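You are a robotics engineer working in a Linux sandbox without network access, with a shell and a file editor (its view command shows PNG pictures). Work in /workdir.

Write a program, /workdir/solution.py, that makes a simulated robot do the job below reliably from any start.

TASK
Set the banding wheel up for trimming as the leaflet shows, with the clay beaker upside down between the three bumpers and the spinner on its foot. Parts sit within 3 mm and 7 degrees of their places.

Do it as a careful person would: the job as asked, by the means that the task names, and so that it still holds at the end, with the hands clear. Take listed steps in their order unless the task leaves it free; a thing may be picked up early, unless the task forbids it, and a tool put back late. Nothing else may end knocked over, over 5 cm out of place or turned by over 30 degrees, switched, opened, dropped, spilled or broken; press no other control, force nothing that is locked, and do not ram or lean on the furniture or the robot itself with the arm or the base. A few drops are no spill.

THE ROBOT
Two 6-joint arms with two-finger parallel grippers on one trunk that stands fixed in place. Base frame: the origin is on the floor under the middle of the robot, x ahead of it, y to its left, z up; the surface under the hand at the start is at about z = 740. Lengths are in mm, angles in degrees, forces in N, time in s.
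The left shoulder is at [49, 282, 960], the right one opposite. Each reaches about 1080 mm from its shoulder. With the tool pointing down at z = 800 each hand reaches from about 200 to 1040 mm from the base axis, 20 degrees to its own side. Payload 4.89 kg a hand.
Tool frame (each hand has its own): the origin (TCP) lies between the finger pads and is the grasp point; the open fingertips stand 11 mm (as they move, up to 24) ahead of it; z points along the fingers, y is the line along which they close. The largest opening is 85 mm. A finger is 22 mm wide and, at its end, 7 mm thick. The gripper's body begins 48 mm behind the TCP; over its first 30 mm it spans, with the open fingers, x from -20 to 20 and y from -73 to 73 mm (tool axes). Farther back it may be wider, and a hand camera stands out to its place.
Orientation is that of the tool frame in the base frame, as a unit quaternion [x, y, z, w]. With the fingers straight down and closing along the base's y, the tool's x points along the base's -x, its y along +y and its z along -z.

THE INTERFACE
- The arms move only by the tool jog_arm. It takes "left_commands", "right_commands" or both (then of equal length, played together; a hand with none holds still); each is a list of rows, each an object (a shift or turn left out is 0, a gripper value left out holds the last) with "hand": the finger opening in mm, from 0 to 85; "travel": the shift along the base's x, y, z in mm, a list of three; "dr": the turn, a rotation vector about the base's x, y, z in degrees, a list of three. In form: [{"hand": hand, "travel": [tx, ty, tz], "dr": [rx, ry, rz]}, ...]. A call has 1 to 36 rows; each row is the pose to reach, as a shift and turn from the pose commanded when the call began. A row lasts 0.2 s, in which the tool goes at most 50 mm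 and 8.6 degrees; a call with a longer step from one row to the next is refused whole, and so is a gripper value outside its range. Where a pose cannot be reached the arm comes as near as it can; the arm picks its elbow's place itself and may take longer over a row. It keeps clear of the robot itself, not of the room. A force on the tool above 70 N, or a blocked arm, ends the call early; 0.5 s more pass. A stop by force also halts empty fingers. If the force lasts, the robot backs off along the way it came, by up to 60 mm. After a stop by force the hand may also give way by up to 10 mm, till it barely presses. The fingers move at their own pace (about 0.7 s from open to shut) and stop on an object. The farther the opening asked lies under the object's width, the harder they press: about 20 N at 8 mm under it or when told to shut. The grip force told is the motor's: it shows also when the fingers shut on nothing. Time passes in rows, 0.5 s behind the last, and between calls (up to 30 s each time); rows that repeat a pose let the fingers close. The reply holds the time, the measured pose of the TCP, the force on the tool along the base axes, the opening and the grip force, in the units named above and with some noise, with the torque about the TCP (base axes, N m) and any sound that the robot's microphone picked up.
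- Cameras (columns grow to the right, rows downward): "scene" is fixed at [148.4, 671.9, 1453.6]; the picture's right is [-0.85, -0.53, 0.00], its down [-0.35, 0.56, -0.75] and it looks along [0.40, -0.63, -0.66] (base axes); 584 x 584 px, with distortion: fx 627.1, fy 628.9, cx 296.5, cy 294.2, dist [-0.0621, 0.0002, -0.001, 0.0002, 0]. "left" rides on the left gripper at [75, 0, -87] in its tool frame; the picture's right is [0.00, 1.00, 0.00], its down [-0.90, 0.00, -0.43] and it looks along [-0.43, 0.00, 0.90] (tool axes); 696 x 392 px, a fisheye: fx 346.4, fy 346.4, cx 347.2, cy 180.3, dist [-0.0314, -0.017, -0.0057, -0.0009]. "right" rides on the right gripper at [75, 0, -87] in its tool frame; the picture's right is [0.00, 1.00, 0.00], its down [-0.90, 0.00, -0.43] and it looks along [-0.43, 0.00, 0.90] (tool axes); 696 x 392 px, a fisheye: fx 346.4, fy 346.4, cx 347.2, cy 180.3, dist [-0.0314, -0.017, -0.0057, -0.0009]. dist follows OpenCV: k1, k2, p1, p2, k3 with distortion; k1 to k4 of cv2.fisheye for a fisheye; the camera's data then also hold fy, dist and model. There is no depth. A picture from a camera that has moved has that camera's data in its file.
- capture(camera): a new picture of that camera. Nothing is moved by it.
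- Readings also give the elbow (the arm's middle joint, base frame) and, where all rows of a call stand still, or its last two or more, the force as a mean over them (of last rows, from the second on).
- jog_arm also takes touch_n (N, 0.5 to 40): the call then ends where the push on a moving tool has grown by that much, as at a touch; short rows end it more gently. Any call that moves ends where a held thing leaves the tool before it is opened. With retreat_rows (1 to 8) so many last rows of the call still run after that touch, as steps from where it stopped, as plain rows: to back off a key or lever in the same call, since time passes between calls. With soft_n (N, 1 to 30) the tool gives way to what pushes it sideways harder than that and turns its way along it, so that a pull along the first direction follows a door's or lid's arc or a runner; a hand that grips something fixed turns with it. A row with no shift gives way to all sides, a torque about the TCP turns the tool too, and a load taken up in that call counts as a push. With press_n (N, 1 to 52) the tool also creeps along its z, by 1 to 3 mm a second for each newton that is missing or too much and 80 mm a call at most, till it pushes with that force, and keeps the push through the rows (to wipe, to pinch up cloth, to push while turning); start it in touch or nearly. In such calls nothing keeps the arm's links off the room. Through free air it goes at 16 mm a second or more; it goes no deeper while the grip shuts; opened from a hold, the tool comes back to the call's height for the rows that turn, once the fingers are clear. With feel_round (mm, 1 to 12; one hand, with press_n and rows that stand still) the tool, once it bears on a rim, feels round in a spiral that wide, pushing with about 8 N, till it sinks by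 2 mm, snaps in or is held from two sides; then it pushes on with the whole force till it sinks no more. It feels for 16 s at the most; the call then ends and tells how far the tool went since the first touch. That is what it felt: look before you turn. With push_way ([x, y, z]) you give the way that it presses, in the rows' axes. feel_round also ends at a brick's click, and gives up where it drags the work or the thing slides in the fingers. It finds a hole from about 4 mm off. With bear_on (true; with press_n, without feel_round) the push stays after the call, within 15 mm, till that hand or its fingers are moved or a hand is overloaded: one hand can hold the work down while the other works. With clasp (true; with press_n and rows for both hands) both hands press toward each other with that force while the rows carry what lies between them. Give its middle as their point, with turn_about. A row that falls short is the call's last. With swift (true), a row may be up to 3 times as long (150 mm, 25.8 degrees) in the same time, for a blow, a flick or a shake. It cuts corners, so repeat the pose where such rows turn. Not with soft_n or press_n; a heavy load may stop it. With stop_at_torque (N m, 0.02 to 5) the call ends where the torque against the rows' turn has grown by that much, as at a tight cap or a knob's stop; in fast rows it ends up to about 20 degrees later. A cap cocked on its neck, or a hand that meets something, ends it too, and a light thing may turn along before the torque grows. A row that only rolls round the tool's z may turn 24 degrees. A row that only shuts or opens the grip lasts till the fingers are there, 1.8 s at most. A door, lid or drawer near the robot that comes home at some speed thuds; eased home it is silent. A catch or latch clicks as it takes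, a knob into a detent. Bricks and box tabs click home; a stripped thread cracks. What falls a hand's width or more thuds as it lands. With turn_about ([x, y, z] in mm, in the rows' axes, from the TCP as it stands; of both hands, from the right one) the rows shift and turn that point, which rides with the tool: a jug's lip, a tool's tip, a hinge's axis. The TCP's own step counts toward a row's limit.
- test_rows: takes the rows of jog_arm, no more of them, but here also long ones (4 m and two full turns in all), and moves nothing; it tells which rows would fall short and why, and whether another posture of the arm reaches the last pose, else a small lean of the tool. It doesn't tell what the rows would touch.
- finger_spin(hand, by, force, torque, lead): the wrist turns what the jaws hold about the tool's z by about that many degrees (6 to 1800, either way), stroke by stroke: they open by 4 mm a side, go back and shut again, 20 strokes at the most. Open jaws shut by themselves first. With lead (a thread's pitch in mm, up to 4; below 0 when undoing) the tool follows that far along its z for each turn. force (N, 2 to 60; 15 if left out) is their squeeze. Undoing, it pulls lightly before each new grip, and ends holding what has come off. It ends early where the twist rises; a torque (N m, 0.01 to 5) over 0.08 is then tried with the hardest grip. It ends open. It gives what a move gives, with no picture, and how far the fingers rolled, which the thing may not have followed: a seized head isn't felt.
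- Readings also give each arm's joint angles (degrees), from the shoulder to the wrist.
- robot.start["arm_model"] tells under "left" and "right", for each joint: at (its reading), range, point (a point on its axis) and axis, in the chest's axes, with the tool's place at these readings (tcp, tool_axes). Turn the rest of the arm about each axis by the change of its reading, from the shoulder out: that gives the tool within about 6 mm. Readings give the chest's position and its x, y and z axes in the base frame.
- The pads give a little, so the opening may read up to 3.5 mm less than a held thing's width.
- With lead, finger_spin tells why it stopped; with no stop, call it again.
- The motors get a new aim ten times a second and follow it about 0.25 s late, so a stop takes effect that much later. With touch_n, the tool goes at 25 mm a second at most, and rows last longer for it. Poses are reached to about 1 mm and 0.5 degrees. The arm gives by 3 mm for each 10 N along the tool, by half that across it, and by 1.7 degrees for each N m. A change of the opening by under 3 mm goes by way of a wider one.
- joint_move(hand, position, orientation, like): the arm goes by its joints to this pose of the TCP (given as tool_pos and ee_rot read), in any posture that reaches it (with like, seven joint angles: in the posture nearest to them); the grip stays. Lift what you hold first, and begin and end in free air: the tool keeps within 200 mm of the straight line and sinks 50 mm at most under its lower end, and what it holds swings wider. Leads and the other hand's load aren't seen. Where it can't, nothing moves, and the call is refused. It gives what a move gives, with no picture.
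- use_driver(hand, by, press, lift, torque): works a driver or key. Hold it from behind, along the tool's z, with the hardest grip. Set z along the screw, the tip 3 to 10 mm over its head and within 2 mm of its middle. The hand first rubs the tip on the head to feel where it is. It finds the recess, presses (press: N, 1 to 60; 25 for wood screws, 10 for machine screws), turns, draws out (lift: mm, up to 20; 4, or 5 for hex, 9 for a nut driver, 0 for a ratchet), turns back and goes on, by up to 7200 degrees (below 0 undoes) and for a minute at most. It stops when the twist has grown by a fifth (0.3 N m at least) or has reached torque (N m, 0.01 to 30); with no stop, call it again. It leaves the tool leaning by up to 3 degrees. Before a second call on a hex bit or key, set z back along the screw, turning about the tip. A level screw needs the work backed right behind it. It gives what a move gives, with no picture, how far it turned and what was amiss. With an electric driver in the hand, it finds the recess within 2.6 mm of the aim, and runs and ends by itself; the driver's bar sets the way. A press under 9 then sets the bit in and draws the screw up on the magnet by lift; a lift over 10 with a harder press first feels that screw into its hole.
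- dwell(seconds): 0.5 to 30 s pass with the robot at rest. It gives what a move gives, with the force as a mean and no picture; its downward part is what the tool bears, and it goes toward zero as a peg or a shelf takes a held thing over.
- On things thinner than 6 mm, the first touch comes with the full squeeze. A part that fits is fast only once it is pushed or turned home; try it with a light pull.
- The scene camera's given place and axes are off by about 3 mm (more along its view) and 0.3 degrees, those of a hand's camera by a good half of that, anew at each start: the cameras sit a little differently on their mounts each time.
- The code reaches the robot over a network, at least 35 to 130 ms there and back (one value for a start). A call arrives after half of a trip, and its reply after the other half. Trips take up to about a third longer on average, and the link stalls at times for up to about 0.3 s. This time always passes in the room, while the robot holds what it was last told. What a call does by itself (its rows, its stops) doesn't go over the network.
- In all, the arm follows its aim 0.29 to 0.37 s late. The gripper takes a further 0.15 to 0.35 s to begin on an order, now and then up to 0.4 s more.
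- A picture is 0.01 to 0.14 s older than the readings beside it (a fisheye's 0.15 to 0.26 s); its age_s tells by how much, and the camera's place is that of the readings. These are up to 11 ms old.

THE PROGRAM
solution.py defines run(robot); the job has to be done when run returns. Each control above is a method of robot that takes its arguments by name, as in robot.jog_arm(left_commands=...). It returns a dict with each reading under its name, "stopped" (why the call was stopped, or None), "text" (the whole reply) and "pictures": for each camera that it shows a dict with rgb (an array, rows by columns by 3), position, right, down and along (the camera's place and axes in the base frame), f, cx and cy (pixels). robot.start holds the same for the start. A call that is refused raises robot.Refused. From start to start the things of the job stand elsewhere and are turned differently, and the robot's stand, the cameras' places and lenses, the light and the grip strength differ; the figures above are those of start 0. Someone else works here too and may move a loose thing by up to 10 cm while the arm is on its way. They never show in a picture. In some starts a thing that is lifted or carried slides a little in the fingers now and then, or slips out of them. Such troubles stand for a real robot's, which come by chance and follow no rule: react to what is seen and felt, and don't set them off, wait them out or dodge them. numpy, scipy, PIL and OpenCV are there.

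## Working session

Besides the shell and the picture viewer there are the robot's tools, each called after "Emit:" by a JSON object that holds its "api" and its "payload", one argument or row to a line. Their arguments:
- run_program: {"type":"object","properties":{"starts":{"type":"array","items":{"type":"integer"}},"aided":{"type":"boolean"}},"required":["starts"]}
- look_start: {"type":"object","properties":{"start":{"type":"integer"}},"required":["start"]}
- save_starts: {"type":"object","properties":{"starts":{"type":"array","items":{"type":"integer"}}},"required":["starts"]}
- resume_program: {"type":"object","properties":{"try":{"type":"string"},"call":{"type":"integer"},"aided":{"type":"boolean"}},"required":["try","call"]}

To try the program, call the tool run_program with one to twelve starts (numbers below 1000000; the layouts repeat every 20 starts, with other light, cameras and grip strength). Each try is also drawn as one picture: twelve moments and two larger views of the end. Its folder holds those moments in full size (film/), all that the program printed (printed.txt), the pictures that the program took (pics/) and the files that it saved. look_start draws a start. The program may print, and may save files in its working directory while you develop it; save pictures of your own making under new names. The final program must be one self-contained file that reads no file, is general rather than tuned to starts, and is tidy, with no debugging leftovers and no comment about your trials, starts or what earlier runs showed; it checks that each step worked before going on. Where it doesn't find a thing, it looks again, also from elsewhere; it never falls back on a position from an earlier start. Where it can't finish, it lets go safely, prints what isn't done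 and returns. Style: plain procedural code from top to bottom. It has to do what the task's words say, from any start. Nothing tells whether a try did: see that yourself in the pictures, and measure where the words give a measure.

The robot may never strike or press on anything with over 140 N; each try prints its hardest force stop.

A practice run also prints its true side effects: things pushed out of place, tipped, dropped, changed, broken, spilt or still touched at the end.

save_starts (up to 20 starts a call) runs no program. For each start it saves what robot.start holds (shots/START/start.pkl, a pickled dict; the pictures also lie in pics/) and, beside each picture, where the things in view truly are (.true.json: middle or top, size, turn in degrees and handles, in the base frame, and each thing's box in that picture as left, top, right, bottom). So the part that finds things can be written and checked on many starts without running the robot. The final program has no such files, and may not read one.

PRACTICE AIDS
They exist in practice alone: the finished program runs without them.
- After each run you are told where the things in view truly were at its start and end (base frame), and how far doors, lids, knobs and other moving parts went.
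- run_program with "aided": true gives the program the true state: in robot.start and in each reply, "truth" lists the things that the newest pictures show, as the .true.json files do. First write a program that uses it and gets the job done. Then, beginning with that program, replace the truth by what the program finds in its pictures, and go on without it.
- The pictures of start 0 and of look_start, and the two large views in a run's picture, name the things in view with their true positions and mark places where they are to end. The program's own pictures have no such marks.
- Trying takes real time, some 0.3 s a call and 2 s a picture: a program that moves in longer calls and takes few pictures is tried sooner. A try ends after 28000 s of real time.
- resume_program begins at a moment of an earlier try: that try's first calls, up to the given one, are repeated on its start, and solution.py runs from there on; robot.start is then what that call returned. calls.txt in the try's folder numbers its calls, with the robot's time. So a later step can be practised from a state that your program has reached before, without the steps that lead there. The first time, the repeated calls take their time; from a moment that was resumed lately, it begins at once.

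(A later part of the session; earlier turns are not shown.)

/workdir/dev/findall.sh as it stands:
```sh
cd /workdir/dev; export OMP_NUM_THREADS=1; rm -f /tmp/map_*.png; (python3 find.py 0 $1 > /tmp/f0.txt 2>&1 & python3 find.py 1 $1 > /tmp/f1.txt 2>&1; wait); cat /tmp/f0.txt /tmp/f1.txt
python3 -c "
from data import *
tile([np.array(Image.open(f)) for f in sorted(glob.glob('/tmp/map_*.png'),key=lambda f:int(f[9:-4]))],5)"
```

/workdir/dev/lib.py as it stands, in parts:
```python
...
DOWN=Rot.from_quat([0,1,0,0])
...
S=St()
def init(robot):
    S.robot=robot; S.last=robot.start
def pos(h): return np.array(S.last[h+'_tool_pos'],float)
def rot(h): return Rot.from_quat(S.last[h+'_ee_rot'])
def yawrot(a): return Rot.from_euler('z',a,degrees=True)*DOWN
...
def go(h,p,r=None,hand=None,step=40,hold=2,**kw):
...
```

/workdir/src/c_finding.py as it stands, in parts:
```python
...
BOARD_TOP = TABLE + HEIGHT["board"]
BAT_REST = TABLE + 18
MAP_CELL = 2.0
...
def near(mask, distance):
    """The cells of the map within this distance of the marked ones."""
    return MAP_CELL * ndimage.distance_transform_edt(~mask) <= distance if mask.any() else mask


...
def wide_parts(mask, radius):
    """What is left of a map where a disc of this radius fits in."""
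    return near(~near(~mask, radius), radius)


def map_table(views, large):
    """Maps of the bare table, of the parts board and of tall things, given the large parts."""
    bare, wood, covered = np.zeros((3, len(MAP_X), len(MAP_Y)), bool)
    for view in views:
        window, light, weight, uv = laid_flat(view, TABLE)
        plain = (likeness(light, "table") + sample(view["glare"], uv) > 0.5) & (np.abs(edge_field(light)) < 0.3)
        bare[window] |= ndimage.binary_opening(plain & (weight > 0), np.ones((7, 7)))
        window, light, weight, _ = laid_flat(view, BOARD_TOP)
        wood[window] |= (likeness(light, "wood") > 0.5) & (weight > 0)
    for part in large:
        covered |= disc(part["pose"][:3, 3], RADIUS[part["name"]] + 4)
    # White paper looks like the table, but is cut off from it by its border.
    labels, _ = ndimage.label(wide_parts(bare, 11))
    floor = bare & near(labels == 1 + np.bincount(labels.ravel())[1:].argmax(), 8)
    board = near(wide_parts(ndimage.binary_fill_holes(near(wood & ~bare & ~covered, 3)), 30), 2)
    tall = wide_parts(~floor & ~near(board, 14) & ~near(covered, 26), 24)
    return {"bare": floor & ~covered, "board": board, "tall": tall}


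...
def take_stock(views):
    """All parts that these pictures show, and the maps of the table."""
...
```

View /tmp/a.png

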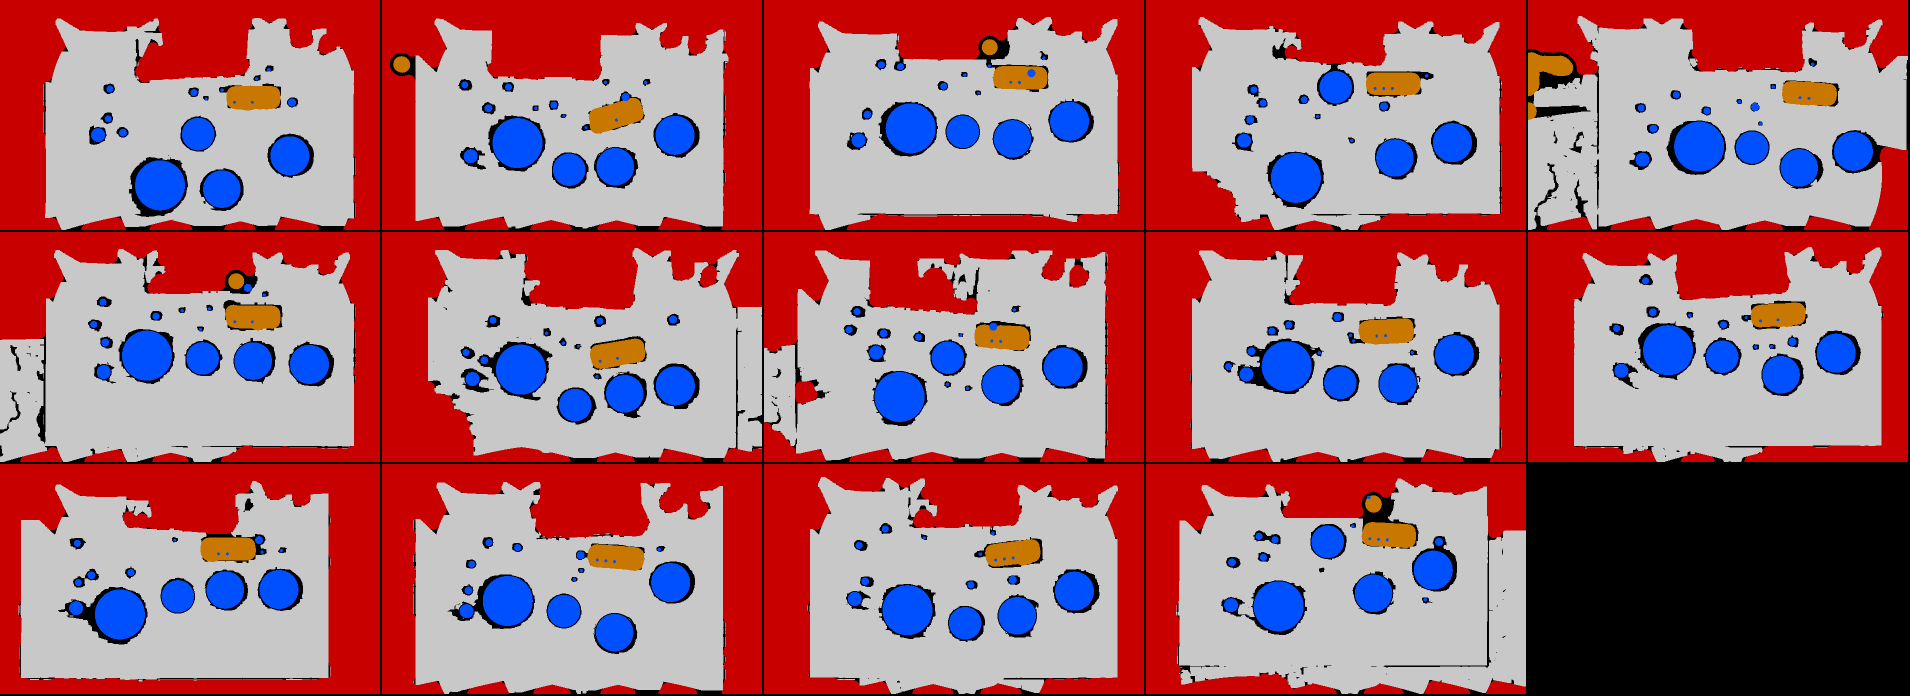

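```bash
cd /workdir; python3 - <<'E'
s=open('src/c_finding.py').read()
s=s.replace('''    board = near(wide_parts(ndimage.binary_fill_holes(near(wood & ~bare & ~covered, 3)), 30), 2)
''','''    labels, _ = ndimage.label(wide_parts(ndimage.binary_fill_holes(near(wood & ~bare & ~covered, 3)), 22))
    areas = np.bincount(labels.ravel()) * MAP_CELL ** 2
    board = near((np.abs(areas - BOARD_AREA) < 0.4 * BOARD_AREA)[labels], 3)
''')
s=s.replace("BAT_REST =","BOARD_AREA = 186 * 76\nBAT_REST =")
open('src/c_finding.py','w').write(s)
E
cp dev/lib.py solution.py; cat >> solution.py <<'E'
def run(robot):
    init(robot); h='right'
    for p,r,step in (([400,-450,1000],DOWN,48),([780,-170,900],yawrot(60),48),([560,-300,880],yawrot(-60),30),([560,-300,860],yawrot(-60),10),([560.8,-300.5,860],yawrot(-60),10)):
        go(h,p,r,step=step,hold=0); s=''
        for i in range(5):
            s+=' %.1f %s %.2f'%(S.last['clock'],(pos(h)-p).round(1),np.degrees((rot(h)*r.inv()).magnitude())); S.last=robot.dwell(seconds=0.5)
        print(s)
    r=robot.test_rows(right_commands=[{'travel':[100,0,0]},{'travel':[450,0,0]},{'travel':[0,0,0],'dr':[0,0,-150]}])
    print({k:v for k,v in r.items() if k not in robot.start or k in('text','stopped')})
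    r=robot.test_rows(right_commands=[{'travel':[100,0,0]}])
    print({k:v for k,v in r.items() if k not in robot.start or k in('text','stopped')})
    print([(j['range']) for j in robot.start['arm_model']['right']['joints']] if 'joints' in robot.start['arm_model']['right'] else robot.start['arm_model']['right'])
    print(S.last['text'])
E
```

```text
(no output)
```

Emit:
{"api": "run_program", "payload": {
  "starts": [4],
  "aided": true
}}

```text
start 4: the program ran to its end; ended at 37 s after 32 calls; force stops 0; side effects: none; picture: runs/011_start4/film.png
truly, at the start (base frame, mm): wheel stand middle [690.0, -48.0, 781.0], turned -43.0 degrees; splash pan middle [633.0, 180.0, 768.0], turned -96.0 degrees; thrust bearing middle [823.0, -386.0, 746.0], turned -85.0 degrees; banding wheel head middle [579.0, -238.0, 756.0], turned -89.0 degrees; wheel bat middle [625.0, -483.0, 763.0], turned -75.0 degrees; bat pin middle [827.0, -132.0, 758.0], turned -90.0 degrees; centring post middle [827.0, 86.0, 761.0], turned 111.0 degrees; rubber bumper middle [847.0, 8.0, 748.0], turned -90.0 degrees; bat pin middle [827.0, -167.0, 758.0], turned -90.0 degrees; centring post middle [845.0, -30.0, 761.0], turned -74.0 degrees; rubber bumper middle [905.0, 320.0, 748.0], turned -15.0 degrees; bat pin middle [827.0, -202.0, 758.0], turned -90.0 degrees; centring post middle [716.0, -172.0, 761.0], turned -125.0 degrees; rubber bumper middle [850.0, 380.0, 748.0], turned -107.0 degrees; clay beaker middle [578.0, 365.0, 773.0], turned -102.0 degrees; trimming spinner middle [689.0, 359.0, 747.0], turned -62.0 degrees
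truly, at the end (base frame, mm): wheel stand middle [690.0, -48.0, 781.0], turned -43.0 degrees; splash pan middle [633.0, 180.0, 768.0], turned -96.0 degrees; thrust bearing middle [823.0, -386.0, 746.0], turned -85.0 degrees; banding wheel head middle [579.0, -238.0, 756.0], turned -89.0 degrees; wheel bat middle [625.0, -483.0, 763.0], turned -75.0 degrees; bat pin middle [827.0, -132.0, 758.0], turned -90.0 degrees; centring post middle [827.0, 86.0, 761.0], turned 111.0 degrees; rubber bumper middle [847.0, 8.0, 748.0], turned -90.0 degrees; bat pin middle [827.0, -167.0, 758.0], turned -90.0 degrees; centring post middle [845.0, -30.0, 761.0], turned -74.0 degrees; rubber bumper middle [905.0, 320.0, 748.0], turned -15.0 degrees; bat pin middle [827.0, -202.0, 758.0], turned -90.0 degrees; centring post middle [716.0, -172.0, 761.0], turned -125.0 degrees; rubber bumper middle [850.0, 380.0, 748.0], turned -107.0 degrees; clay beaker middle [578.0, 365.0, 773.0], turned -102.0 degrees; trimming spinner middle [689.0, 359.0, 747.0], turned -62.0 degrees
.7] 0.00 4.2 [ 0.3 -0.6 -0.7] 0.00 5.2 [ 0.3 -0.6 -0.7] 0.00 6.3 [ 0.3 -0.6 -0.7] 0.00
 10.4 [-1.8  0.4  1. ] 0.19 11.4 [-0.9  0.3  1.1] 0.15 12.5 [-0.9  0.2  1.1] 0.15 13.6 [-0.9  0.3  1.1] 0.15 14.6 [-0.9  0.3  1.1] 0.15
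 19.3 [-0.2 -0.4 -0.6] 0.28 20.4 [-0.2 -0.3 -0.7] 0.11 21.4 [-0.2 -0.3 -0.6] 0.11 22.4 [-0.2 -0.3 -0.6] 0.11 23.5 [-0.2 -0.3 -0.6] 0.11
 25.6 [0.1 0.6 0.4] 0.11 26.7 [0.1 0.5 0.6] 0.11 27.7 [0.1 0.5 0.6] 0.11 28.8 [0.1 0.5 0.6] 0.11 29.8 [0.1 0.5 0.5] 0.11
 31.8 [ 0.1  0.  -0.5] 0.41 32.8 [ 0.   0.  -0.4] 0.41 33.9 [ 0.   0.  -0.4] 0.41 34.9 [ 0.   0.  -0.4] 0.41 36.0 [ 0.   0.  -0.4] 0.41
{'stopped': None, 'text': 'right hand would fall short: row 2, 3 (row 2: joint 3 at its end (1 is at the shoulder); short by 45.0 mm and 0.0 degrees; another posture of the arm reaches the last pose)', 'right hand would fall short': 'row 2, 3 (row 2: joint 3 at its end (1 is at the shoulder); short by 45.0 mm and 0.0 degrees; another posture of the arm reaches the last pose)'}
{'stopped': None, 'text': 'every row is in reach', 'every row is in reach': ''}
{'at': [3.67, 14.1, 0.0, 94.43, 108.53, 90.0, 3.67], 'range': [[-170.0, 170.0], [-95.0, 112.0], [0.0, 0.0], [2.0, 164.0], [-66.0, 273.0], [-170.0, 170.0], [-175.0, 175.0]], 'point': [[60.0, -420.0, 0.0], [51.2, -282.3, 0.0], [51.2, -282.3, 0.0], [162.9, -406.4, 412.2], [533.8, -382.6, 287.6], [525.7, -255.9, 287.6], [625.5, -249.5, 187.6]], 'axis': [[0.0, 0.0, 1.0], [-0.064, 0.9979, 0.0], [0.0, 0.0, 0.0], [-0.064, 0.9979, 0.0], [0.064, -0.9979, 0.0], [-0.9979, -0.064, 0.0], [0.0, 0.0, -1.0]], 'slides': [False, False, False, False, False, False, False], 'tcp': [625.5, -249.4, 45.6], 'tool_axes': [[-1.0, 0.0, 0.0], [0.0, 1.0, 0.0], [0.0, 0.0, -1.0]]}
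clock: 37.0
left_tool_pos: [517.7, 215.0, 1091.3]
left_ee_rot: [0.0, 1.0, 0.0, 0.0]
left_contact_force: [-0.2, -1.1, -0.2]
left_mean force: [-0.27, -0.1, 0.11]
left_moment: [0.01, 0.0, 0.01]
left_finger_gap: 85.2
left_finger_force: 0.1
left_joint angles: [8.6, -0.7, 0.0, 98.3, 97.6, 90.0, 8.6]
left_elbow: [52.9, 414.3, 1385.8]
right_tool_pos: [560.8, -300.5, 859.6]
right_ee_rot: [0.5, 0.866, 0.002, -0.003]
right_contact_force: [-0.7, 0.8, -0.4]
right_mean force: [0.13, -0.22, 0.11]
right_moment: [0.01, 0.03, -0.01]
right_finger_gap: 85.1
right_finger_force: 0.1
right_joint angles: [-1.8, 15.2, 0.0, 118.0, 133.1, 89.7, 58.2]
right_elbow: [171.7, -416.4, 1367.8]
chest position: [0.2, 0.1, 960.3]
chest axes: [[1.0, 0.0, 0.0], [0.0, 1.0, 0.0], [0.0, 0.0, 1.0]]
```

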